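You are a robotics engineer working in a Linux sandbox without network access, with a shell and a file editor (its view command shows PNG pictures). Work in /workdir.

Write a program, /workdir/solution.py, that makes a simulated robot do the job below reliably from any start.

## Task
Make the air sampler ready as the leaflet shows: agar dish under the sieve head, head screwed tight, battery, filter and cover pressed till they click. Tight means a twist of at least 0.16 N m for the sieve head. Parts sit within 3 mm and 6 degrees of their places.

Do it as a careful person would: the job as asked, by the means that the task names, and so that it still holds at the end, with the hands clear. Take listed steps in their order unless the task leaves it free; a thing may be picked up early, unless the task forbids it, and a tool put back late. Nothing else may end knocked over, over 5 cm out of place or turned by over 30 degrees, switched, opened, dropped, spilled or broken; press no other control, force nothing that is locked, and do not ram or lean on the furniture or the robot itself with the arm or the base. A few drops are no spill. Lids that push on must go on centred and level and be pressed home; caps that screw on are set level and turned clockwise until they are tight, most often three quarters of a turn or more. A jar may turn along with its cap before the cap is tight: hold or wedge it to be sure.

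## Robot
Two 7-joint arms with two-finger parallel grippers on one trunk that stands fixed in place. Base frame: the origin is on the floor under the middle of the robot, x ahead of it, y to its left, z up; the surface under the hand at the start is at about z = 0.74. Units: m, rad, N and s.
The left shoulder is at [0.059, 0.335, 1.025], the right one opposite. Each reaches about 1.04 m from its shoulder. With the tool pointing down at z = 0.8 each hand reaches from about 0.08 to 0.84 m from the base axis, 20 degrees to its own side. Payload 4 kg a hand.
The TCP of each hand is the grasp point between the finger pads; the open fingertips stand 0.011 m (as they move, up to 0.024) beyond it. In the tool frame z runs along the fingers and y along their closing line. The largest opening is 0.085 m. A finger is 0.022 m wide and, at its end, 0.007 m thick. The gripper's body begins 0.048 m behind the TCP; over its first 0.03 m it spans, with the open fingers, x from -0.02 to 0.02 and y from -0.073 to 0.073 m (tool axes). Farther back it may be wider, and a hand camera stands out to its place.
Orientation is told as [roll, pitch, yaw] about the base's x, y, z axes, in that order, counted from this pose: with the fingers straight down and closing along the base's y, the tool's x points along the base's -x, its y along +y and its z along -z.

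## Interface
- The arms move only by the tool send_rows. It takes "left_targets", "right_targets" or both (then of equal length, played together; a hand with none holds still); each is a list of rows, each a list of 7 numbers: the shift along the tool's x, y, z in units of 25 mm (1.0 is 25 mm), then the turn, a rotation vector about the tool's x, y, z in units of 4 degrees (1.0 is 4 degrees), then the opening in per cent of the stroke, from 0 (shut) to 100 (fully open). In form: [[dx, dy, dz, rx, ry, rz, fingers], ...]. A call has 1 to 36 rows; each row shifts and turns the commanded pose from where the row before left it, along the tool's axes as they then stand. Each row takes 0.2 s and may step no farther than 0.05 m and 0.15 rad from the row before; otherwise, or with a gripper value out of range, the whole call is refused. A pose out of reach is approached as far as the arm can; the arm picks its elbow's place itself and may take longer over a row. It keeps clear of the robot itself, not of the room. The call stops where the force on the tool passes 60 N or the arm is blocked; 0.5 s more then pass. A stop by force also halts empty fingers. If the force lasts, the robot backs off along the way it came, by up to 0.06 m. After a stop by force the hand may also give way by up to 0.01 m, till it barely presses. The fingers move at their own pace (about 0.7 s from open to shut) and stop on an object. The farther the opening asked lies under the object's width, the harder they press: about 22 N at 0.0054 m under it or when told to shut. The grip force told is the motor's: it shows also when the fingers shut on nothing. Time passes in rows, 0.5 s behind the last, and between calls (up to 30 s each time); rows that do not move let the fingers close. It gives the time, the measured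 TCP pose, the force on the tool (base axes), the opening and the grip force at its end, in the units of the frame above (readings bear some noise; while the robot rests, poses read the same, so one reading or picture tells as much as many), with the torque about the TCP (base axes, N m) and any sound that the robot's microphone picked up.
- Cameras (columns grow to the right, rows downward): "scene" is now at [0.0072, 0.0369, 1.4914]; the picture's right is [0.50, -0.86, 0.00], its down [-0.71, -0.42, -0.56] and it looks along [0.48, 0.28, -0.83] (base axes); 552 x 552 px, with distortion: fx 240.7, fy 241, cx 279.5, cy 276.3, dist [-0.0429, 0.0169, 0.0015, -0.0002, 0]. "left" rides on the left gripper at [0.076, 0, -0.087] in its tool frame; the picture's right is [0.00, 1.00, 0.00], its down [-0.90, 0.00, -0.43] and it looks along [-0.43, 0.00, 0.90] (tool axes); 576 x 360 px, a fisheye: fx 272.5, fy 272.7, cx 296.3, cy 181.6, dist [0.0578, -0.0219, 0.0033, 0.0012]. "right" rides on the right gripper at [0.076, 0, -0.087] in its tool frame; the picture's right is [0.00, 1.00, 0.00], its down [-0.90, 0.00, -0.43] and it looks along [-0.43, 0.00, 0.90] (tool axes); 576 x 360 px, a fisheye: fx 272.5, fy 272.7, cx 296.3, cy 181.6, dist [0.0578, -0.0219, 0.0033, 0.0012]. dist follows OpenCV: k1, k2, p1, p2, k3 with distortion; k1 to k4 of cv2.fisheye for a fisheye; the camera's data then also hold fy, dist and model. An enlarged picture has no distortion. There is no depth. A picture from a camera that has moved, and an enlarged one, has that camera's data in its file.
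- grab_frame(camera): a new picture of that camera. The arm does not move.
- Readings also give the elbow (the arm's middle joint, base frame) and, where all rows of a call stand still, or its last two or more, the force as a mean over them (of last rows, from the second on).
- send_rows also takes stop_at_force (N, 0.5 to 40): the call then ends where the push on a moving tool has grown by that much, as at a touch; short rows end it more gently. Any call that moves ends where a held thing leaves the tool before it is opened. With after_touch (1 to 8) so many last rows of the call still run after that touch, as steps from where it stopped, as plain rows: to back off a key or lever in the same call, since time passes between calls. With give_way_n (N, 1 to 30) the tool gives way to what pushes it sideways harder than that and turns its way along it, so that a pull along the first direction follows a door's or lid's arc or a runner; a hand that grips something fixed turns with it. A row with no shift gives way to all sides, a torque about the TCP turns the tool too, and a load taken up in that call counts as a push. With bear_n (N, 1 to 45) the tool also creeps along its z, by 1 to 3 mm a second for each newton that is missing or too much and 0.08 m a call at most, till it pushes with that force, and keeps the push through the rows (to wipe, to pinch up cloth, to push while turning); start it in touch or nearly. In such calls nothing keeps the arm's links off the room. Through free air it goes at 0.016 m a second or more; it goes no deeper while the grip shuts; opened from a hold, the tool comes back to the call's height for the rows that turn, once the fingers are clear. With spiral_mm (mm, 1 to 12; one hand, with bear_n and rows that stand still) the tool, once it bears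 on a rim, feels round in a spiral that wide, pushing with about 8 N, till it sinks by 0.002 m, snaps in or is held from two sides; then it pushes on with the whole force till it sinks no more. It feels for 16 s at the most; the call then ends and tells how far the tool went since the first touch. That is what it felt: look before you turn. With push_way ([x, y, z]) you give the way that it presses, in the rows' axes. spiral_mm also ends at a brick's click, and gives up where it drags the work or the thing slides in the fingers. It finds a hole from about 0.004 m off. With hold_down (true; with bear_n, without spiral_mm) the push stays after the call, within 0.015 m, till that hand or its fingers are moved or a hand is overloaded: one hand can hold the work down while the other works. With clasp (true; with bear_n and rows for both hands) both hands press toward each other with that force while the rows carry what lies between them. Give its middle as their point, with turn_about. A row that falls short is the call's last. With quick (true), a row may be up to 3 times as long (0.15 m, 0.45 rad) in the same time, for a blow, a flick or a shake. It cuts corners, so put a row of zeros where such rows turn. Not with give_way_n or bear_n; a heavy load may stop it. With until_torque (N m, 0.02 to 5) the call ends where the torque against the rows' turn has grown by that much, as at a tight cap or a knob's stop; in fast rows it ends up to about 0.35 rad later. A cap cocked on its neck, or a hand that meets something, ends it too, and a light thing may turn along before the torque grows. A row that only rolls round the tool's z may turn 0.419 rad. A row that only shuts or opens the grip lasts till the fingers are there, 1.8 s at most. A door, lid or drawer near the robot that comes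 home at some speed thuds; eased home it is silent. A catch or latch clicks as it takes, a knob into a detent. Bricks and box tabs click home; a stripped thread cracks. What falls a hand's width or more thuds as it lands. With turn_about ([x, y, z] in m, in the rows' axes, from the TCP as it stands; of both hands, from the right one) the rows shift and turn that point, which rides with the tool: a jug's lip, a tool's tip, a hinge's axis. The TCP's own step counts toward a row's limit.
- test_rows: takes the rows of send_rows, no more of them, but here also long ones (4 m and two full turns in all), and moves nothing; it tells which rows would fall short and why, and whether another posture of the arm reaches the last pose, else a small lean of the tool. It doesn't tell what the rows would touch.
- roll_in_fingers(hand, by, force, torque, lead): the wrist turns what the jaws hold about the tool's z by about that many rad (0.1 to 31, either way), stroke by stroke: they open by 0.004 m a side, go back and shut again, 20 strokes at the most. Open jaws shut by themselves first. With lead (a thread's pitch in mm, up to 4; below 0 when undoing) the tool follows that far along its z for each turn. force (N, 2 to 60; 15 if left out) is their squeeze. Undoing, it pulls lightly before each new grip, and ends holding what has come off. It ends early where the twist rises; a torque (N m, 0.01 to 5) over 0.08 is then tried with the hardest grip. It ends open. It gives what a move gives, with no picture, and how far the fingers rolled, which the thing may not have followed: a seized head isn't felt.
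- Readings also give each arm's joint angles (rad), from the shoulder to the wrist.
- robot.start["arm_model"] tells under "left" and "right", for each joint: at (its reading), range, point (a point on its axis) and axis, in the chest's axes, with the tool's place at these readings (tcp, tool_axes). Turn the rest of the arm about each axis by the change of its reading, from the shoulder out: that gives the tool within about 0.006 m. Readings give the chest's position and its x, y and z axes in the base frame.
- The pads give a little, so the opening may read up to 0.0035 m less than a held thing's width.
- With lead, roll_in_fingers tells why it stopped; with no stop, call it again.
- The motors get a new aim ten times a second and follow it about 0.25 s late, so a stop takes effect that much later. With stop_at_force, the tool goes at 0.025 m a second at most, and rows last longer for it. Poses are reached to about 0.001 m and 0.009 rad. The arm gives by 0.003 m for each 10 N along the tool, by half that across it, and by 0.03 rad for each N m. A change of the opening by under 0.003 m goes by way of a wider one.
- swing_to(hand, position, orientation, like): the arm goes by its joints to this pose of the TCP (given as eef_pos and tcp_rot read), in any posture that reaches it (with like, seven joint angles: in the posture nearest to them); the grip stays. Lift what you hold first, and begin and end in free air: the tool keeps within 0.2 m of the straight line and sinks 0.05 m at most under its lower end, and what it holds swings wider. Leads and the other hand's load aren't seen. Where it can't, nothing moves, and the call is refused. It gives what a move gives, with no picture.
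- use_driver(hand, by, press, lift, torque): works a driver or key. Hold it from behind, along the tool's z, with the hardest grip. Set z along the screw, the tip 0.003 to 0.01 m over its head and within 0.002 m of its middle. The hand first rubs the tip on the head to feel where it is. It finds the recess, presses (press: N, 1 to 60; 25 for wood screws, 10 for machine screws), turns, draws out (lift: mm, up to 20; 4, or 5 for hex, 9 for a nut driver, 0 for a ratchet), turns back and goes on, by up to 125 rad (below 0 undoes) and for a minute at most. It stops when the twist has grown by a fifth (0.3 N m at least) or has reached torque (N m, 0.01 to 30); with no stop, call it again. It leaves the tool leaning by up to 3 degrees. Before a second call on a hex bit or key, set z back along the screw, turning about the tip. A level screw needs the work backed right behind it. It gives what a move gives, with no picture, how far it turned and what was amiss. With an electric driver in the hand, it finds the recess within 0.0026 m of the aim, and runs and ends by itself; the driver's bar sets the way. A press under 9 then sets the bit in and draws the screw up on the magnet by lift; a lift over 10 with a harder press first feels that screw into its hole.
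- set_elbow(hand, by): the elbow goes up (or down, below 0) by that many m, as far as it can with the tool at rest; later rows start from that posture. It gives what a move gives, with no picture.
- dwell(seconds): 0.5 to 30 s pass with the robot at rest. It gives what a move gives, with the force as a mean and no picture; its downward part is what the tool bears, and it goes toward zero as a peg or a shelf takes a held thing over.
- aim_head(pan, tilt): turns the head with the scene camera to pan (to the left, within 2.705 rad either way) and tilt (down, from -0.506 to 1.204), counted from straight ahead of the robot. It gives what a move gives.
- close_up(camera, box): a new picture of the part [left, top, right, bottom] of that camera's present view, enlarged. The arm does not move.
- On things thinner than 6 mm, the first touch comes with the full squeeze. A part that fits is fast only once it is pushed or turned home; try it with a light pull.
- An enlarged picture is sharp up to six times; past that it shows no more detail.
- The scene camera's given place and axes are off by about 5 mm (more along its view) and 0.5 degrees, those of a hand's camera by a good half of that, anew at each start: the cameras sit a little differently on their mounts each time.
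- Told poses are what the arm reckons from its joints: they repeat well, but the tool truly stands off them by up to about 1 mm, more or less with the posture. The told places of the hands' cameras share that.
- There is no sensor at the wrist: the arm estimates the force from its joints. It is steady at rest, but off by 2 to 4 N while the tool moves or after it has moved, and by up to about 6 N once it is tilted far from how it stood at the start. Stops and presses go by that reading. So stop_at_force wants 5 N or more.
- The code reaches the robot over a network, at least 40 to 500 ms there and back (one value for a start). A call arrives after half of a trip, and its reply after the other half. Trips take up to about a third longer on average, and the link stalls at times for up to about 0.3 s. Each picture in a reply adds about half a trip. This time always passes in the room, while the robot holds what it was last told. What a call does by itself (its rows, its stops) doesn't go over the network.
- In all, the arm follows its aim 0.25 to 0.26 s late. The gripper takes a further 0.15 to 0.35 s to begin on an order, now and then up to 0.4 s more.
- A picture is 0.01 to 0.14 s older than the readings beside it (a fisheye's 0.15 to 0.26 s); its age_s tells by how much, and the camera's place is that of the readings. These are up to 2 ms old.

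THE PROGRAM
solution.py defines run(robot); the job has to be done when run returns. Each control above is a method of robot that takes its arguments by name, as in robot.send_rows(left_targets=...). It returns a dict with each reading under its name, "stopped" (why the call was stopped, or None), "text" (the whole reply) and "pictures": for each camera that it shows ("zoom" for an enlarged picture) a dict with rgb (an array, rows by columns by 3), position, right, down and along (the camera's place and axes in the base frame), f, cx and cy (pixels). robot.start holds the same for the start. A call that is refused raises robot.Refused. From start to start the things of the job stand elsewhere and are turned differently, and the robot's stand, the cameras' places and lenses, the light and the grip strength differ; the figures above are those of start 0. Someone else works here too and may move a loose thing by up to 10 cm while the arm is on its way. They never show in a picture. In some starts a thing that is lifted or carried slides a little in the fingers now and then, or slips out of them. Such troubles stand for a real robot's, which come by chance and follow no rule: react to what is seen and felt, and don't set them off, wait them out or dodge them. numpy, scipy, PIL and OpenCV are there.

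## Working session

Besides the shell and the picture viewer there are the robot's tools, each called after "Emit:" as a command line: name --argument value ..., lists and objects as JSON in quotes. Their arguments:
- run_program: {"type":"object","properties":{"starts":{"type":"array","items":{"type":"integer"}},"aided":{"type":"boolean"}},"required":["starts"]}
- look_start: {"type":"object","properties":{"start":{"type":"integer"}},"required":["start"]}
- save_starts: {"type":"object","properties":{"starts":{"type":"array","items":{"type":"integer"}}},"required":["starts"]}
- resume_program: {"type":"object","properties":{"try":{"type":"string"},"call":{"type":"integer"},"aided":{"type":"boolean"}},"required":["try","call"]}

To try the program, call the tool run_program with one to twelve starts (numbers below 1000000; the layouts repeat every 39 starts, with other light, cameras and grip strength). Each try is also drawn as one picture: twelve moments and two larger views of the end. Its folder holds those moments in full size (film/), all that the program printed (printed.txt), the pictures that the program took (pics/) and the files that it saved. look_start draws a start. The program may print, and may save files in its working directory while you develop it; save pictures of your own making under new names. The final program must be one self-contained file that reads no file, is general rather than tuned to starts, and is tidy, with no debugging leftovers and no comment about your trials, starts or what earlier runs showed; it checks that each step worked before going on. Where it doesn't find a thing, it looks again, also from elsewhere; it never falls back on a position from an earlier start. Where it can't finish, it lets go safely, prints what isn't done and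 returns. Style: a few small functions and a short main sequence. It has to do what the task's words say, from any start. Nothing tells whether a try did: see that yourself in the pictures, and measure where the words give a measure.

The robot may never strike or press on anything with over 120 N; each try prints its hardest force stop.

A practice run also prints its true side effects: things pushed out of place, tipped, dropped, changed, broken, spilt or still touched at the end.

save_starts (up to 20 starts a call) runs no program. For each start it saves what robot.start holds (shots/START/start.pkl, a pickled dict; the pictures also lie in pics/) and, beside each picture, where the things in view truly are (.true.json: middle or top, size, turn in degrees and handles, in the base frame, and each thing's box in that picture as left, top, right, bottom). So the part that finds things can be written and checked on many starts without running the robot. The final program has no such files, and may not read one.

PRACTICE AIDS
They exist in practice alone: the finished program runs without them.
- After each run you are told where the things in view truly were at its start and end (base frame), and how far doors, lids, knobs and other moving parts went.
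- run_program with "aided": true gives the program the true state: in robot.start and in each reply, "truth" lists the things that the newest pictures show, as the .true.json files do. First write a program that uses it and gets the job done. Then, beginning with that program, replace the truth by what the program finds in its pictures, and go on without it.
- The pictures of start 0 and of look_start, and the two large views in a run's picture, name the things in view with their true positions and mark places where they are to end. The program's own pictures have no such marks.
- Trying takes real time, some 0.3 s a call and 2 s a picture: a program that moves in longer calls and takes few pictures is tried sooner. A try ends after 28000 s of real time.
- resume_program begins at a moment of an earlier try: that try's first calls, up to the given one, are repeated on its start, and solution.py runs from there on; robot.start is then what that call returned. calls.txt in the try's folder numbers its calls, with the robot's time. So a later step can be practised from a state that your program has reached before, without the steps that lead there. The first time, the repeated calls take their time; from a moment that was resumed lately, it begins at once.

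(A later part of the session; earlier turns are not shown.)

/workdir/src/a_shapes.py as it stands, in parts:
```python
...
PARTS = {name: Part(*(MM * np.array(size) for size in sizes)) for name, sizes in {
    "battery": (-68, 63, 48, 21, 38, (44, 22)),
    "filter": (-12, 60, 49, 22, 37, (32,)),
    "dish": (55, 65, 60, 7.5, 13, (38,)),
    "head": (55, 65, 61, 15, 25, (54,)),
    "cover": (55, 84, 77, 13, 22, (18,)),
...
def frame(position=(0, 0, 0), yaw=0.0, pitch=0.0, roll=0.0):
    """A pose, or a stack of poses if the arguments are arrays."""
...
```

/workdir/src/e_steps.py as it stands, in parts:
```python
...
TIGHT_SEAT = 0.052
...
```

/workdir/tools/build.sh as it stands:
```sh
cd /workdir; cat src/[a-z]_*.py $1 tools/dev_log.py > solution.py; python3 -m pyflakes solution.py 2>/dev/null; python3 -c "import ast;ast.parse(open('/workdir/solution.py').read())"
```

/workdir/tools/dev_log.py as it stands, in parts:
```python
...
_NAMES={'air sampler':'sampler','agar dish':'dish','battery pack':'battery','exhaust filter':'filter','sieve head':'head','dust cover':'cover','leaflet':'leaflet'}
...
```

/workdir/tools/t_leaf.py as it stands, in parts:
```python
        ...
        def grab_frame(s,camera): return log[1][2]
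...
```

```bash
cd /workdir && cat src/e_steps.py; cat tools/dev_log.py; cat tmp/lim.py
```

```text
# -------------------------------------------------------------------------------------- steps

LEAD = 0.003 / (2 * np.pi)      # how far the sieve head sinks for each radian
TIGHT_SEAT = 0.052
TIGHT_TWIST = 0.2
FIRM_TWIST = 0.32     # ends a stroke at the end of the thread
HARD_TWIST = 0.55     # ends a stroke anywhere


def get_ready(bench):
    bench.loose["table"] = find_table(bench)
    for arm in bench.arms:
        draw_back(bench, arm)
        arm.calibrate()
    if not notice(bench, overview(bench), "leaflet"):
        survey(bench, "leaflet")
    survey(bench, "sampler")


def hover(bench, wanted, plan):
    """Brings a hand above the pose that a plan gives, planning anew until the view from there agrees."""
    if wanted and wanted not in bench.loose:
        survey(bench, wanted)
    arm, pose, *_ = plan()
    for _ in range(5):
        arm.jaws = arm.jaws if arm.load else STROKE
        travel(bench, arm, above(pose))
        if not notice(bench, arm.look(WIDE), wanted) and wanted:
            survey(bench, wanted)
        arm, pose, *details = plan()
        if gap(arm.pose, above(pose)) < 0.02 and turn_between(arm.pose, pose) < 0.3:
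            return arm, pose, *details
    raise Trouble("things do not stay where they were seen")


def pick_up(bench, name):
    """Lifts a part, if possible in a hold in which the same hand can put it in."""
    def plan():
        options = []
        for arm, (penalty, width, tools) in product(bench.arms, [*holds(name), *slanting_holds(name)]):
            taking, pose = easiest(bench, arm, bench.loose[name] @ tools, width + 0.016, name)
            putting, _ = easiest(bench, arm, bench.seat(name) @ tools, width + 0.008, name)
            regripping = 12 if lets_stand(tools[0], width) else 35
            options.append((penalty + taking + min(putting, regripping), arm, pose, width))
        return cheapest(options, f"take the {name}")

    arm, pose, width = hover(bench, name, plan)
    arm.jaws = width + 0.016
    arm.move(shifted(pose, 0.05 * UP))
    pose = confirm(bench, arm.look(NEAR), name) @ pose
    arm.approach(pose)
    note("at", arm.pose, (arm.pose - pose)[:3, 3] * 1e3)
    arm.close_on(width, 0.008)
    arm.load, arm.grip = name, inv(arm.pose) @ bench.loose.pop(name)
    arm.grip[1, 3] = -arm.grip[1, 2] * height_of(name) / 2
    arm.move(above(arm.pose))
    return arm


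def measure_load(arm, view):
    """Finds how the held part lies in the fingers now."""
    tool, solids = arm.pose, SHAPES[arm.load]
    pose, support = fit(view, solids, tool @ arm.grip, IN_HAND, tool)
    if support < 0.8:
        slides = frame(grid([-0.006, 0, 0.006], [0], [0, 0.008]))[:, None] @ frame(pitch=np.array([-0.25, 0, 0.25]))
        pose, support = max([(pose, support + 0.05)] + [fit(view, solids, tool @ slide @ arm.grip, IN_HAND, tool)
                            for slide in slides.reshape(-1, 4, 4)], key=lambda result: result[1])
    note("  load", support, pose, miss(arm.load, pose), "slid", inv(tool) @ pose @ inv(arm.grip))
    if support < 0.4:
        raise Trouble(f"the {arm.load} is not seen in the fingers")
    arm.grip = inv(tool) @ pose


def let_go(arm):
    arm.set_jaws(arm.read("opening") + 0.008)
    arm.load = None
    arm.move(above(arm.pose))


def set_down(bench, arm):
    """Puts the held part on a free spot near both arms: upright if it can, else ready to be stood up."""
    def plan():
        spots = carry(bench.loose["table"], grid(np.arange(-0.3, 0.31, 0.04), np.arange(-0.11, 0.1, 0.03)))
        crowding = ramp(distance(bench.things(name), spots + 0.01 * UP), 0.07, 0.04)
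        ranks = (10 * crowding + 3 * np.linalg.norm(spots[:, :2] - [0.45, 0], axis=1))[crowding < 1].repeat(24)
        places = combined(frame(spots[crowding < 1]), spins(24))
        next_hold = places @ frame(0.03 * UP, pitch=np.pi / 4) @ TOOL_DOWN
        standing_up = np.min([descent_cost(bench, hand, next_hold, 0.06, name) for hand in bench.arms], 0)
        options = []
        for tilt in (0, 45, 60, 141) if name == "cover" else (0, 90, 180):
            turns = frame(pitch=np.radians(tilt)) @ rolls(name)
            rest = grounded(name, turns[(turns @ inv(arm.grip))[:, 2, 2].argmin()])
            poses = places @ rest @ inv(arm.grip)
            costs = (ranks + tilt + bool(tilt) * standing_up.clip(0, 20) + detour(arm, poses)
                     + descent_cost(bench, arm, poses, arm.read("opening") + 0.008, name))
            options.append((costs.min(), arm, poses[costs.argmin()]))
        return cheapest(options, f"set the {name} down")

    name = arm.load
    _, pose = hover(bench, None, plan)
    arm.move(shifted(pose, 0.025 * UP))
    arm.feel(shifted(pose, -MM * UP), 6, 0.002)
    note("set down", (arm.pose - pose)[:3, 3] * 1e3, arm.read("force"))
    bench.loose[name] = arm.pose @ arm.grip
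    let_go(arm)


def placing(bench, arm):
    """The cost and the tool pose of the easiest way to have the held part in its seat."""
    poses = bench.seat(arm.load) @ symmetries(arm.load) @ inv(arm.grip)
    return easiest(bench, arm, poses, arm.read("opening") + 0.008, arm.load)


def fetch(bench, name):
    """Gets a part into a hand that can put it in; a fallen or far one is set down and taken anew."""
    for _ in range(4):
        arm = pick_up(bench, name)
        if np.isfinite(placing(bench, arm)[0]):
            return arm
        set_down(bench, arm)
    raise Trouble(f"no hand can hold the {name} so that it goes in")


def insert(bench, arm):
    name, part = arm.load, PARTS[arm.load]

    def plan():
        awkward, pose = placing(bench, arm)
        return cheapest([(awkward, arm, pose)], f"put the {name} in")

    def height():
        return (inv(bench.loose["sampler"]) @ arm.pose @ arm.grip)[2, 3]

    hover(bench, "sampler", plan)
    measure_load(arm, arm.look(NEAR))
    poised, entered = (part.mouth - part.seat + 0.006) * UP, (part.mouth + part.seat) / 2
    goal = plan()[1]
    arm.move(above(goal))
    arm.heard = ""
    arm.approach(shifted(goal, poised))
    view = arm.look(NEAR)
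    measure_load(arm, view)
    confirm(bench, view, "sampler")
    goal = plan()[1]
    note("correction", (goal - arm.pose)[:3, 3] * 1e3)
    way_in = np.vstack([line(arm.pose, shifted(goal, poised - 0.003 * UP), 0.002),
                        line(shifted(goal, poised - 0.003 * UP), shifted(goal, -0.002 * UP), 0.002)])
    arm.follow(way_in, stop_at_force=7)
    note("down", height(), (goal - arm.pose)[:3, 3] * 1e3, arm.read("force"))
    if height() > entered:
        arm.follow([arm.pose] * 3, bear_n=8, spiral_mm=3, push_way=(-arm.pose[2, :3]).tolist())
        note("spiral", height(), (goal - arm.pose)[:3, 3] * 1e3, arm.read("force"))
    if height() > entered:
        raise Trouble(f"the {name} did not enter its seat")
    if name in CLICKING and "snap" not in arm.heard:
        arm.feel(shifted(arm.pose, (part.seat - height() - 0.012) * UP), 22, 0.002)
        note("pressed", height(), arm.read("force"))
    if name in CLICKING and "snap" in arm.heard:
        bench.secured.add(name)
    bench.fitted[name] = frame((part.x, 0, part.seat))
    let_go(arm)
    inspect(bench, arm, name)


def inspect(bench, arm, name):
    """Checks by a hand camera that a part sits where it belongs; if not, it counts as loose again."""
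    def looks():
        if arm:
            yield arm.look(NEAR)
        yield look_down_at(bench, bench.seat(name)[:3, 3])
        survey(bench, "sampler")
        yield look_down_at(bench, bench.seat(name)[:3, 3])

    room = 0.006 if name in CLICKING and name not in bench.secured else 0.003
    for view in looks():
        seen = locate(bench, view, "sampler")
        pose, support = fit(view.behind(bench.things(name)), SHAPES[name], bench.pose_of(name), IN_SEAT)
        note("  inspect", name, seen, support, inv(bench.pose_of(name)) @ pose, miss(name, pose))
        if seen and support > 0.45 and gap(pose, bench.pose_of(name)) < room and pose[2, 2] > np.cos(np.radians(5)):
            return
    del bench.fitted[name]
    bench.secured.discard(name)
    if support > 0.45:
        bench.loose[name] = pose
    raise Trouble(f"the {name} does not sit in its place")


def press_home(bench, name):
    """Presses on a part with shut fingers if it has not clicked yet."""
    def plan():
        options = []
        for arm, lean in product(bench.arms, LEANS[:7]):
            tool = frame(height_of(name) * UP, pitch=lean) @ TOOL_DOWN @ frame((0.01 * np.sign(lean), 0, -fingertip(0)))
            awkward, pose = easiest(bench, arm, bench.seat(name) @ spins(24) @ tool, 0, name)
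            options.append((awkward + 2 * abs(lean), arm, pose))
        return cheapest(options, f"press the {name}")

    arm, pose = hover(bench, "sampler", plan)
    arm.set_jaws(0)
    arm.heard = ""
    arm.feel(shifted(pose, -0.012 * UP), 32)
    note("top press", (arm.pose - pose)[:3, 3] * 1e3, arm.read("force"))
    arm.move(above(pose))
    if "snap" in arm.heard:
        bench.secured.add(name)
    arm.set_jaws(STROKE)
    inspect(bench, arm, name)
    if name not in bench.secured:
        raise Trouble(f"the {name} did not click")


def twist_head(bench, arm, hold, angle, gently):
    """One stroke from a hold in the head's frame: grip, turn clockwise, let go and turn back.

    Gives whether the head resisted on the way, and the twist that it held at the end.
    """
    def turned(angle, sink, step):
        share = np.linspace(0, 1, int(abs(angle) / step) + 2)
        return bench.pose_of("head") @ frame(-sink * share[:, None] * UP, -angle * share) @ hold

    width, free_height = PARTS["head"].widths[0], bench.fitted["head"][2, 3] - TIGHT_SEAT
    way = turned(angle, min(angle * LEAD, free_height), 0.07 if gently else 0.14)
    arm.close_on(width, 0.0065)
    unloaded = arm.read("moment")[2]
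    if gently:
        for start, end in zip(way, way[1:]):
            arm.run_through([end], start)
            note("   step", arm.read("moment")[2] - unloaded)
            run_down = angles_of(way[0] @ inv(end))[0] * LEAD > free_height
            resisted = arm.read("moment")[2] - unloaded > (FIRM_TWIST if run_down else HARD_TWIST)
            if resisted:
                break
    else:
        resisted = bool(arm.follow(way[1:], way[0], until_torque=0.45))
        end = arm.pose if resisted else way[-1]
    loaded = arm.read("moment")[2]
    arm.set_jaws(width + 0.008)
    twist, angle = loaded - arm.read("moment")[2], angles_of(way[0] @ inv(end))[0]
    note("stroke", free_height / LEAD, angle, "twist", twist, arm.pose)
    bench.fitted["head"][2, 3] -= min(angle * LEAD, free_height)
    arm.run_through(turned(angle, 0, 0.14)[-2::-1], end)
    return resisted, twist


def screw_tight(bench):
    """Runs the sieve head down its thread, then turns it by short strokes till it holds the twist."""
    def plan():
        options, lowest = [], bench.loose["sampler"] @ frame((PARTS["head"].x, 0, TIGHT_SEAT))
        for arm, (penalty, width, tools) in product(bench.arms, holds("head")):
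            costs = descent_cost(bench, arm, lowest @ tools, width + 0.008, "head")
            for steps in (12, 8, 4):
                worst = np.max([np.roll(costs, k) for k in range(steps + 1)], 0) + detour(arm, lowest @ tools)
                hold = tools[worst.argmin()]
                options.append((penalty + worst.min() + 8 / steps, arm, bench.pose_of("head") @ hold,
                                hold, 2 * np.pi * steps / len(tools)))
        return cheapest(options, "turn the head")

    arm, start, hold, stroke = hover(bench, "sampler", plan)
    arm.jaws = PARTS["head"].widths[0] + 0.008
    arm.move(shifted(start, 0.025 * UP))
    confirm(bench, arm.look(NEAR), "sampler")
    arm.approach(bench.pose_of("head") @ hold)
    for _ in range(int(24 / stroke)):
        free_turn = (bench.fitted["head"][2, 3] - TIGHT_SEAT) / LEAD - 0.3
        resisted = free_turn > 0.01 and twist_head(bench, arm, hold, min(free_turn, stroke), gently=False)[0]
        if (resisted or free_turn < stroke) and all(
                twist_head(bench, arm, hold, 0.69, gently=True)[1] > TIGHT_TWIST for _ in range(2)):
            break
    else:
        raise Trouble("the head does not come tight")
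    bench.fitted["head"][2, 3] = TIGHT_SEAT
    arm.move(above(arm.pose))
    inspect(bench, arm, "head")
    bench.secured |= {"dish", "head"}


def back_off(bench):
    """Lifts the hands clear and puts down what they still hold."""
    for arm in bench.arms:
        arm.take_in(bench.robot.dwell(seconds=0.5))
        if arm.read("opening") < arm.jaws + 0.002:
            arm.load = None
        if arm.pose[2, 3] < TRAVEL_Z - 0.005:
            if not arm.load:
                arm.set_jaws(arm.read("opening") + 0.006)
            arm.move(above(arm.pose))
    for arm in bench.arms:
        if abs(arm.read("joint angles")[2]) > 1.4:
            park(bench, arm)
        if arm.load:
            set_down(bench, arm)


def assemble(bench):
    """Fits and secures the parts in their order, going on from what is done already."""
    if "dish" in bench.fitted and "head" not in bench.fitted:
        inspect(bench, None, "dish")
    for name in PARTS:
        if name not in bench.fitted:
            insert(bench, fetch(bench, name))
        if name in CLICKING and name not in bench.secured:
            press_home(bench, name)
        if name == "head" and name not in bench.secured:
            screw_tight(bench)


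def withdraw(bench):
    back_off(bench)
    for arm in bench.arms:
        park(bench, arm)


def persevere(step, bench, attempts):
    """Does a step, backing off and taking it up again after a trouble. Gives whether it got done."""
    for attempt in range(attempts):
        try:
            if attempt:
                back_off(bench)
            step(bench)
            return True
        except (Trouble, bench.robot.Refused) as trouble:
            print("Trouble:", trouble)
    return False


def run(robot):
    bench = Bench(robot)
    if persevere(get_ready, bench, 4):
        persevere(assemble, bench, 20)
    if not persevere(withdraw, bench, 3):
        print("The hands could not be taken clear.")
    undone = [name for name in PARTS if name not in bench.secured]
    print("Not fitted and secured: " + ", ".join(undone) if undone else "The air sampler is ready.")


import pickle as _pk, time as _time
np.set_printoptions(precision=2,suppress=True,linewidth=200)
_NAMES={'air sampler':'sampler','agar dish':'dish','battery pack':'battery','exhaust filter':'filter','sieve head':'head','dust cover':'cover','leaflet':'leaflet'}
_spy=None
_LIMIT=globals().get('_LIMIT',260)
def _fmt(a):
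    if isinstance(a,np.ndarray) and a.shape==(4,4):
        b=a@TOOL_DOWN if a[2,2]<-.5 else a
        return '<'+' '.join('%.1f'%x for x in a[:3,3]*1e3)+' | '+' '.join('%.1f'%x for x in np.degrees(angles_of(b)))+'>'
    if isinstance(a,(float,np.floating)): return '%.4g'%a
    return str(a)
import builtins as _bi_
def note(*a): _bi_.print('[%d %.0f]'%((_spy.n,_spy.last['time']) if _spy else (0,0)),*map(_fmt,a),file=open('notes.txt','a'))
def print(*a): note('PRINT',*a); _bi_.print('[%d]'%_spy.n,*a)
def miss(name,pose):
    if pose is None or name=='leaflet': return ''
    for t in _spy.log[-1][2].get('truth',[]):
        if _NAMES.get(t['name'])==name:
            h={'sampler':.0325}.get(name,max(s.high for s in SHAPES[name])/2)
            return 'MISS '+str(((pose[:3,3]+h*pose[:3,2]-t['centre'])*1e3).round(1))+' tilt %s'%t['tilt']
    return ''
class _Spy:
    def __init__(s,robot): s._r=robot; s.start=robot.start; s.Refused=robot.Refused; s.log=[('start',{},s._slim(robot.start))]; s.n=0; s.truth={}; s.last=robot.start
    def _slim(s,r): return {k:v for k,v in r.items() if k!='text'}
    def __getattr__(s,name):
        f=getattr(s._r,name)
        def call(**k):
            s.n+=1
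            if s.n>_LIMIT: raise SystemError('dev call limit')
            try: r=f(**k)
            except Exception as e:
                s.log.append((name,k,{'refused':str(e)})); raise
            s.log.append((name,k,s._slim(r)))
            if 'time' in r: s.last=r
            if r.get('stopped') or r.get('heard'): note('   ..',name,{a:b for a,b in k.items() if 'targets' not in a},str(r.get('stopped'))[:110],r.get('heard'),r.get('left_force'),r.get('right_force'))
            return r
        return call
    def save(s):
        for _,_,r in s.log:
            r['pictures']={c:dict(p,rgb=cv2.imencode('.png',p['rgb'])[1]) for c,p in r.get('pictures',{}).items()}
        _pk.dump(s.log,open('log.pkl','wb'))
_bench=None
_binit=Bench.__init__
def _bi(self,robot):
    global _bench
    _bench=self; _binit(self,robot)
Bench.__init__=_bi
_vinit=View.__init__
def _vi(self,picture,*a,**k):
    _vinit(self,picture,*a,**k)
    if _spy and _bench and _spy.log[-1][0]=='close_up':
        _spy.log[-1][2]['state']=dict(loose=dict(_bench.loose),fitted={k:v.copy() for k,v in _bench.fitted.items()},clicked=set(_bench.secured),arms=[dict(mount=x.mount,load=x.load,grip=x.grip,home=x.home,jaws=x.jaws,reply={k:v for k,v in x.reply.items() if k.startswith(x.side)}) for x in _bench.arms])
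View.__init__=_vi
_run=run
def run(robot):
    global _spy
    if 'left' not in robot.start.get('pictures',{}):
        robot.start['pictures']={c:robot.grab_frame(camera=c)['pictures'][c] for c in ('left','right')}
    _spy=_Spy(robot); t0=_time.process_time()
    try: _run(_spy)
    except SystemError as e: print(e)
    finally: note('cpu',_time.process_time()-t0); _spy.save()
_LIMIT=420
```

```bash
cd /workdir && cat > tmp/res.py <<'EOF'

_LIMIT=420
_gr=get_ready
_survey=survey
def get_ready(bench):
    truth=bench.robot.grab_frame(camera='scene').get('truth',[])+bench.robot.start.get('truth',[])
    _gr(bench)
    for t in truth:
        n=_NAMES.get(t['name'])
        if n in PARTS and t['centre'][2]>.8:
            bench.fitted[n]=frame((PARTS[n].x,0,TIGHT_SEAT if n=='head' else PARTS[n].seat)); bench.secured.add(n); bench.loose.pop(n,None)
EOF
sh tools/build.sh tmp/res.py; ls runs | tail -15; python3 tools/t_screw.py 021_12 021_14 021_15 021_16 021_17 021_18 021_19 021_46 021_56 2>&1 | tail -60
```

```text
017_start17
018_start17
019_start17
020_start17
021_start12
021_start14
021_start15
021_start16
021_start17
021_start18
021_start19
021_start40
021_start46
021_start56
022_start40
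021_12 left 399.4 321.3 837.3 | -66.3 -0.0 -0.0>  grip 24.4
   [120 z16.0 tw0.12 s0 F[0 1 5]] [-120 z15.0 tw0.06 s0 F[-2  0  1]] [0 z14.0 tw0.11 s0 F[-3  1  3]] [120 z13.0 tw-0.04 s0 F[-1  0  1]] [-120 z12.0 tw0.02 s0 F[0 0 3]] [0 z11.0 tw-0.18 s0 F[-2  0  3]] [120 z10.0 tw-0.06 s0 F[-1 -2  4]] [-119 z9.0 tw0.06 s0 F[1 0 4]] [-16 z8.0 tw0.09 s0 F[0 1 3]] -13:0.21 -9:0.21 -5:0 -1:0.2 0:0.07 0:-0.09 0:0.65 [0 z8.0 tw0.82 s0 F[1 2 1]] 0:0.33 [0 z8.0 tw0.48 s0 F[0 2 0]]
021_14 left 318.7 350.7 836.4 | -30.4 -0.1 -0.0>  grip 12.3
   [119 z16.0 tw0.01 s0 F[0 0 0]] [-120 z15.0 tw-0.03 s0 F[-2 -1  4]] [0 z14.0 tw0.02 s0 F[0 0 0]] [120 z13.0 tw0.03 s0 F[0 0 3]] [-120 z12.0 tw-0.01 s0 F[-1  0  3]] [1 z11.0 tw0.06 s0 F[-1  1  3]] [121 z10.0 tw-0.01 s0 F[0 0 0]] [-119 z9.0 tw0.01 s0 F[-1  0  3]] [-15 z8.0 tw0.15 s0 F[-1  0  4]] -12:0.24 -11:0.2 -11:0.05 -9:0.17 -6:0.12 -2:0.17 1:0.3 1:0.15 1:0.08 1:0.07 [1 z8.0 tw0.12 s0 F[0 0 0]] 1:0.3 1:0.32 1:0.33 [1 z8.0 tw0.24 s0 F[-1  1  0]] 1:0.31 1:0.41 [1 z8.0 tw0.25 s0 F[1 1 0]]
021_15 right 463.6 -120.0 836.5 | -147.9 -0.1 0.0>  grip 18.2
   [120 z16.0 tw-0.01 s0 F[ 0 -1  0]] [-120 z15.0 tw0.07 s0 F[-2 -2  3]] [0 z14.0 tw0.1 s0 F[-2 -2  4]] [121 z13.0 tw0.04 s0 F[-2 -3  2]] [-119 z12.0 tw0.05 s0 F[-1 -2  2]] [1 z11.0 tw0.14 s0 F[-2 -3  3]] [122 z10.0 tw0.08 s0 F[ 0 -2  3]] [-118 z9.0 tw-0.07 s0 F[-1  0  2]] [-16 z8.0 tw0.12 s0 F[-1  0  2]] -12:0.18 -8:0.35 -4:0.37 0:0.45 0:0.51 [0 z8.0 tw0.37 s0 F[ 1 -1 -1]] 0:0.02 0:-0.06 0:-0.25 0:-0.07 0:0.17 0:0.02 0:-0.21 0:-0.24 0:-0.23 0:0.13 [0 z8.0 tw0.27 s0 F[ 2 -2  0]]
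021_16 right 625.4 -74.9 836.9 | -39.9 -0.0 -0.2>  grip 23.7
   [80 z17.0 tw0.01 s0 F[-2 -1  2]] [160 z16.0 tw0.06 s0 F[-3 -1  2]] [-120 z15.0 tw0.02 s0 F[1 0 0]] [-40 z15.0 tw-0.05 s0 F[-1 -2  2]] [40 z14.0 tw0.02 s0 F[-2  0  2]] [121 z13.0 tw0.08 s0 F[-3 -2 -1]] [-159 z13.0 tw0.05 s0 F[-3 -2  3]] [-80 z12.0 tw0.04 s0 F[ 0 -1  4]] [1 z11.0 tw-0.02 s0 F[0 0 2]] [80 z11.0 tw-0.09 s0 F[-2 -2  1]] [161 z10.0 tw0.12 s0 F[ 0 -1  4]] [-119 z9.0 tw-0.09 s0 F[-2 -2  0]] [-39 z9.0 tw0.03 s0 F[-3 -1  4]] [-16 z8.0 tw0.17 s0 F[1 1 0]] -13:0.18 -9:0.14 -5:0.15 -1:0.2 1:0.08 1:-0.06 1:0.14 1:0.39 [1 z8.0 tw0.5 s0 F[-2  0 -2]] 1:0.29 1:0.53 [1 z8.0 tw0.5 s0 F[ 2  0 -1]]
021_17 left 786.2 161.2 838.4 | -157.6 14.9 -0.1>  grip 31.3
   [80 z17.0 tw0.04 s0 F[ 0 -1  0]] [159 z16.0 tw0.02 s0 F[0 0 0]] [-120 z15.0 tw0.05 s0 F[ 0  0 -1]] [-41 z15.0 tw0.05 s0 F[0 1 5]] [39 z14.0 tw0.08 s0 F[ 3 -2  1]] [119 z13.0 tw0.25 s0 F[2 1 0]] [-161 z13.0 tw0.19 s0 F[ 4 -2  1]] [-81 z12.0 tw0.06 s0 F[ 3 -1  1]] [-1 z11.0 tw0.01 s0 F[ 6 -1  1]] [79 z11.0 tw0.11 s0 F[ 4 -1  3]] [159 z10.0 tw0.08 s0 F[5 0 2]] [-121 z9.0 tw0.06 s0 F[6 0 1]] [-43 z9.0 tw0.03 s0 F[6 0 0]] [-20 z8.0 tw0.18 s0 F[-1 -3  1]] -16:-0.02 -12:0.1 -9:0.23 -5:0.11 -1:0.18 1:0.33 [1 z8.0 tw0.5 s0 F[ 0 -2  1]] 1:0.33 [1 z8.0 tw0.26 s0 F[ 2 -3  0]]
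021_18 left 500.6 258.5 836.7 | -142.8 -0.0 -0.1>  grip 17.5
   [121 z16.0 tw-0.03 s0 F[-1  0  2]] [-119 z15.0 tw0.07 s0 F[-2  0  1]] [1 z14.0 tw0.15 s0 F[0 2 3]] [122 z13.0 tw-0.01 s0 F[0 0 4]] [-118 z12.0 tw0.05 s0 F[-2  3  0]] [2 z11.0 tw0.04 s0 F[-1  0  1]] [122 z10.0 tw0.04 s0 F[-2  0  4]] [-118 z9.0 tw0.02 s0 F[-2  3  4]] [-15 z8.0 tw0.27 s0 F[-1  2  3]] -15:0.24 -12:0.32 -8:0.15 -4:0.18 0:0.32 0:0.38 [0 z8.0 tw0.35 s0 F[0 0 0]] 0:0.3 0:0.21 0:0.17 0:0.1 0:0.11 0:0.38 [0 z8.0 tw0.42 s0 F[-4  2 -1]]
021_19 left 714.0 278.0 838.1 | -161.1 -0.0 0.1>  grip 19.9
   [121 z16.0 tw0.01 s0 F[ 1 -2  5]] [-121 z15.0 tw0.02 s0 F[ 1 -3  4]] [0 z14.0 tw0.07 s0 F[ 2 -5  2]] [120 z13.0 tw0.19 s0 F[2 0 1]] [-120 z12.0 tw0.1 s0 F[ 2 -3 -1]] [-1 z11.0 tw0.01 s0 F[ 1 -4  3]] [120 z10.0 tw0.02 s0 F[ 0 -4  3]] [-120 z9.0 tw0.04 s0 F[ 2 -3  2]] [-17 z8.0 tw0.06 s0 F[ 0 -2  2]] -14:0.17 -10:0.23 -6:0.52 -2:0.46 1:0.6 [1 z8.0 tw0.49 s0 F[ 0 -4 -2]] 1:0.41 [1 z8.0 tw0.4 s0 F[ 2 -3  0]]
021_46 left 596.7 -46.3 836.2 | 150.1 -0.2 0.1>  grip 40.5
   [120 z16.0 tw0.09 s0 F[0 0 3]] [-121 z15.0 tw0 s0 F[0 0 4]] [-1 z14.0 tw0.03 s0 F[0 0 0]] [119 z13.0 tw0.05 s0 F[0 0 4]] [-121 z12.0 tw0.14 s0 F[1 0 4]] [-1 z11.0 tw-0.01 s0 F[ 0 -3  3]] [120 z10.0 tw0.11 s0 F[0 0 3]] [-121 z9.0 tw-0.01 s0 F[ 0 -2  3]] [-18 z8.0 tw0.23 s0 F[-1  0  4]] -16:0.1 -12:0.18 -8:0.18 -4:0.18 0:0.14 0:0.77 [0 z8.0 tw0.83 s0 F[-1  0  2]] 0:0.93 [0 z8.0 tw1.04 s0 F[-1 -2  2]]
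021_56 left 711.0 104.3 836.6 | -58.4 0.1 0.1>  grip 17.1
   [120 z16.0 tw0.06 s0 F[0 0 3]] [-120 z15.0 tw0.08 s0 F[-3  1  3]] [0 z14.0 tw0.04 s0 F[-3 -1  0]] [121 z13.0 tw0.01 s0 F[0 0 0]] [-119 z12.0 tw0.05 s0 F[-3  1  3]] [2 z11.0 tw0 s0 F[-3  1  3]] [122 z10.0 tw0.07 s0 F[0 0 2]] [-118 z9.0 tw-0.01 s0 F[0 0 0]] [-15 z8.0 tw0.16 s0 F[-3  0  2]] -12:0.25 -8:0.27 -4:0.26 0:0.36 0:0.28 0:0.5 [0 z8.0 tw0.43 s0 F[ 0 -2  0]] 0:0.58 [0 z8.0 tw0.58 s0 F[-2  0  1]]
```

Emit:
resume_program --try "021_start40" --call 60 --aided true

```text
start 40: the program ran to its end; ended at 429 s after 150 calls; force stops 0; side effects: none; picture: runs/023_start40/film.png
truly, at the start (base frame, m): air sampler middle [0.364, 0.406, 0.772], turned -69.0 degrees; agar dish middle [0.226, 0.614, 0.747], turned -118.0 degrees; battery pack middle [0.391, 0.601, 0.765], turned -9.0 degrees; exhaust filter middle [0.474, 0.642, 0.764], turned 86.0 degrees; sieve head middle [0.426, 0.218, 0.756], turned 77.0 degrees; dust cover middle [0.295, 0.236, 0.753], turned -110.0 degrees; leaflet middle [0.566, 0.392, 0.887], turned -91.0 degrees
truly, at the end (base frame, m): air sampler middle [0.364, 0.406, 0.772], turned -69.0 degrees; agar dish middle [0.384, 0.355, 0.807], turned -117.0 degrees; battery pack middle [0.34, 0.47, 0.814], turned -69.0 degrees; exhaust filter middle [0.36, 0.418, 0.814], turned 132.0 degrees; sieve head middle [0.383, 0.355, 0.808], turned 72.0 degrees; dust cover middle [0.383, 0.355, 0.831], turned -114.0 degrees; tin middle [0.128, 0.93, 0.748], turned -90.0 degrees
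truly, parts that move: sample box right lid wing turns from 90 (shut) to 0 (open) degrees: 0 at the start, 0 to 0 on the way, 0 at the end; sample box right back ear turns from 90 (shut) to 0 (open) degrees: 0 at the start, 0 to 0 on the way, 0 at the end; sample box lid flap turns from 90 (shut) to 0 (open) degrees: 0 at the start, 0 to 0 on the way, 0 at the end; sample box right side turns from 90 (shut) to 0 (open) degrees: 0 at the start, 0 to 0 on the way, 0 at the end; sample box lid turns from 90 (shut) to 0 (open) degrees: -0 at the start, -0 to -0 on the way, -0 at the end
[148] The air sampler is ready.
```

```bash
cd /workdir && grep -v "   step\|travel" runs/023_start40/notes.txt | cut -c1-200 | head -70; sh tools/build.sh tmp/lim.py
```

```text
[2 130] table 0.7622 0.7523 <420.3 407.8 740.0 | -90.6 0.0 0.0>
[5 134] calibrate left 0.8336 <-2.2 -0.3 4.9 | -0.1 -0.4 -0.2>
[7 137] calibrate left 0.8282 <-0.0 -0.0 -0.0 | -0.0 -0.1 -0.0>
[10 144] calibrate right 0.9091 <-1.0 -0.1 2.1 | 0.1 -0.1 -0.1>
[12 146] calibrate right 0.9111 <0.0 0.0 0.0 | 0.0 -0.0 -0.0>
[14 146]   sighting leaflet 0.6949 0.9286 <516.1 389.7 740.0 | -91.2 0.0 68.0> 
[14 146]   sighting sampler 0.7146 0.8933 <370.5 402.2 740.0 | -69.6 -0.0 0.0> MISS [ 6.5 -3.8  0.5] tilt 0
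[14 146]   sighting sampler 0.4828 0.7006 <370.4 402.2 740.0 | 110.4 -0.0 -0.0> MISS [ 6.4 -3.8  0.5] tilt 0
[14 146]   sighting filter 0.6362 0.8158 <476.0 858.0 755.9 | 106.8 90.0 -179.3> MISS [12.8 -5.6 -0.1] tilt 90
[14 146]   sighting filter 0.62 0.7895 <468.1 855.2 755.9 | 129.5 90.0 -169.8> MISS [10.1 -6.1 -0.1] tilt 90
[14 146]   sighting dish 0.8754 0.9143 <234.2 609.2 740.0 | -0.0 -0.0 0.0> MISS [ 8.2 -4.8  0.6] tilt 0
[14 146]   sighting head 0.9148 0.6042 <429.9 213.0 740.0 | -0.0 -0.0 0.0> MISS [ 3.9 -5.   0.1] tilt 0
[14 146]   sighting cover 0.8902 1 <300.4 232.6 740.0 | 0.1 -0.0 0.0> MISS [ 5.4 -3.4  0.5] tilt 0
[14 146]   sighting cover 0.9452 0.6571 <291.4 228.8 766.6 | -59.7 -39.0 0.0> MISS [  0.7 -14.6   3.1] tilt 0
[14 146]   sighting cover 0.9345 0.7143 <293.6 225.3 766.6 | 119.4 -39.0 -0.0> MISS [-5.6 -3.3  3.1] tilt 0
[14 146]   sighting cover 0.8877 1 <293.2 228.1 767.0 | -0.1 0.0 -0.0> MISS [-1.8 -7.9  0.5] tilt 0
[14 146]   sighting cover 0.8793 0.8947 <290.1 228.5 766.6 | -13.7 -39.0 0.0> MISS [ 3.3 -9.5  3.1] tilt 0
[14 146]   sighting cover 0.8581 0.9474 <292.3 224.6 766.6 | 73.5 -39.0 -0.0> MISS [-0.3 -3.3  3.1] tilt 0
[14 146]   sighting cover 0.8079 0.8158 <291.0 226.9 766.6 | 29.9 -39.0 -0.0> MISS [ 3.3 -4.9  3.1] tilt 0
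[14 146]   sighting cover 0.7874 0.697 <291.4 226.6 766.6 | -104.6 -39.0 0.0> MISS [ -5.7 -17.6   3.1] tilt 0
[16 146]   local sampler 0.8933 <370.5 402.2 740.0 | -69.7 -0.0 0.0> MISS [ 6.5 -3.8  0.5] tilt 0
[16 146] plan look at the table 0.1756 left <317.5 455.3 980.0 | -45.0 0.0 0.0>
[20 159]   local leaflet 0.9847 <510.6 396.3 740.0 | -90.7 0.0 68.0> 
[20 159]   local sampler 0.9271 <364.8 407.0 740.1 | -69.2 -0.0 0.0> MISS [0.8 1.  0.6] tilt 0
[20 159]   local dish 1 <227.0 613.7 740.0 | 0.2 -0.0 0.0> MISS [ 1.  -0.3  0.6] tilt 0
[20 159]   local head 0.3281 <426.8 220.9 740.0 | -0.0 -0.0 -0.0> MISS [0.8 2.9 0.1] tilt 0
[20 159]   local cover 0.7551 <295.9 236.4 740.0 | 0.1 -0.0 0.0> MISS [0.9 0.4 0.5] tilt 0
[20 159]   sighting cover 0.674 0.7551 <295.9 236.4 740.0 | 0.1 0.0 0.0> MISS [0.9 0.4 0.5] tilt 0
[20 159] plan take the filter 8.806 left <487.4 818.8 768.6 | -73.8 36.0 -0.0> 0.0319
[22 166]   local filter 0.9293 <460.9 862.5 755.9 | 106.2 90.0 174.5> MISS [-0.  -0.3 -0.1] tilt 90
[22 166] plan take the filter 8.775 left <476.0 824.5 768.6 | -68.3 36.0 0.0> 0.0319
[24 167]   local filter 0.8347 <460.8 862.5 755.9 | 102.4 90.0 170.2> MISS [ 0.1 -0.2 -0.1] tilt 90
[25 170] at <475.4 824.8 768.4 | -67.8 36.0 -0.1> [-0.8   0.16 -0.18]
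[26 172] gripped 0.0312 34.0
[27 174] plan put the filter in 0.4237 left <366.8 407.5 829.5 | 120.9 -54.0 -0.3>
[29 182]   local sampler 0.9511 <364.5 405.3 740.2 | -69.0 0.0 -0.0> MISS [ 0.6 -0.8  0.7] tilt 0
[29 182] plan put the filter in 0.2979 left <366.6 405.7 829.6 | 121.1 -54.0 -0.3>
[30 182]   load 0.7282 <358.3 420.6 862.9 | 120.4 -1.4 0.3> MISS [-1.3  1.2 -0.6] tilt 1 slid <-0.2 0.3 1.9 | 0.4 -1.2 -0.1>
[30 182] plan put the filter in 0.2662 left <367.7 404.5 830.6 | 121.8 -52.9 -0.9>
[33 187]   load 0.7826 <359.2 416.6 805.7 | 120.8 -0.1 0.3> MISS [-1.6  1.7  0.2] tilt 1 slid <-0.0 0.2 0.0 | 0.2 -0.1 -0.1>
[33 187]   local sampler 0.9079 <363.9 406.2 740.3 | -69.0 -0.0 0.0> MISS [-0.1  0.2  0.8] tilt 0
[33 187] plan put the filter in 0.2877 left <367.1 405.6 830.7 | 122.2 -52.7 -1.4>
[33 187] correction [  0.15   0.76 -16.35]
[34 190]    .. send_rows {'stop_at_force': 7} stopped in row 8 (left hand): the force on the tool changed by as much as was asked; the commanded pose now li None [0.1, -0.7, 2.9] [-1.6, -1.2, 0.7]
[34 190] down 0.05855 [-0.25 -0.54 -9.55] [ 0.1 -0.7  2.9]
[35 194]    .. send_rows {'bear_n': 8, 'spiral_mm': 3, 'push_way': [0.795601620036366, 0.013932635132985483, 0.6056599242757943]} stopped in row 3 (left hand): it sank and bears again, or is held from
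[35 194] spiral 0.04882 [ 1.25 -1.44  0.25] [-0.8 -1.6  2. ]
[38 196]   local sampler 0.9287 <364.1 405.9 740.3 | -69.0 0.1 -0.0> MISS [ 0.1 -0.2  0.8] tilt 0
[38 196]   inspect filter True 0.9573 <-0.8 -0.2 -0.2 | -0.1 0.4 -0.1> MISS [-0.6 -0.5 -0.4] tilt 0
[38 196] plan take the dish 1.622 left <229.6 613.3 771.8 | 170.2 -8.0 -0.0> 0.038
[40 200]   local sampler 0.9123 <364.3 407.3 740.3 | -68.2 0.1 -0.0> MISS [0.4 1.2 0.8] tilt 0
[40 200]   local dish 0.7973 <225.7 613.5 740.0 | 0.2 0.0 0.0> MISS [-0.3 -0.5  0.6] tilt 0
[40 200]   sighting dish 0.9305 0.7973 <225.7 613.5 740.0 | 0.0 0.0 0.0> MISS [-0.3 -0.5  0.6] tilt 0
[40 200] plan take the dish 1.481 left <228.3 613.1 771.8 | 170.2 -8.0 -0.0> 0.038
[42 202]   local dish 1 <226.3 612.9 740.1 | 0.0 0.1 0.0> MISS [ 0.3 -1.1  0.6] tilt 0
[43 205] at <228.5 613.1 772.2 | 170.2 -8.0 -0.3> [-0.45  0.69  0.33]
[44 207] gripped 0.0372 34.2
[45 208] plan put the dish in 1.013 left <386.8 355.6 832.3 | 171.9 -8.0 -0.4>
[47 211]   local leaflet 1 <506.6 396.4 740.0 | -90.6 0.0 68.0> 
[47 211]   local sampler 0.8494 <364.0 406.7 740.4 | -69.1 0.1 0.1> MISS [-0.   0.6  0.9] tilt 0
[47 211]   local head 0.8086 <426.0 217.9 740.0 | 0.2 0.0 -0.0> MISS [ 0.  -0.1  0.1] tilt 0
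[47 211]   local cover 0.9859 <294.8 235.9 740.0 | -0.1 0.0 -0.0> MISS [-0.2 -0.1  0.5] tilt 0
[47 211] plan put the dish in 1.042 left <385.6 354.6 832.4 | 171.1 -7.9 -0.5>
[48 211]   load 0.92 <384.5 355.7 872.9 | 1.8 0.3 -0.2> MISS [ 0.6 -0.3  0.5] tilt 0 slid <-0.0 -0.0 -0.5 | 0.1 -0.1 -0.1>
[48 211] plan put the dish in 1.134 left <385.5 354.6 831.9 | 171.1 -7.8 -0.6>
[51 216]   load 0.895 <384.2 354.9 811.6 | 0.9 -0.3 0.2> MISS [ 0.2 -0.1  1.1] tilt 0 slid <0.1 -0.0 -0.1 | 0.0 0.0 -0.0>
[51 216]   local sampler 0.4574 <362.7 407.3 740.3 | -71.1 0.1 0.1> MISS [-1.3  1.3  0.8] tilt 0
[51 216] plan put the dish in 1.153 left <382.2 354.6 831.9 | 169.1 -7.8 -0.6>
[51 216] correction [ -3.66   0.3  -11.31]
[52 220]    .. send_rows {'stop_at_force': 7} stopped in row 8 (left hand): the force on the tool changed by as much as was asked; the commanded pose now li None [0.6, -2.1, 2.1] [0.4, -2.2, 0.4]
```

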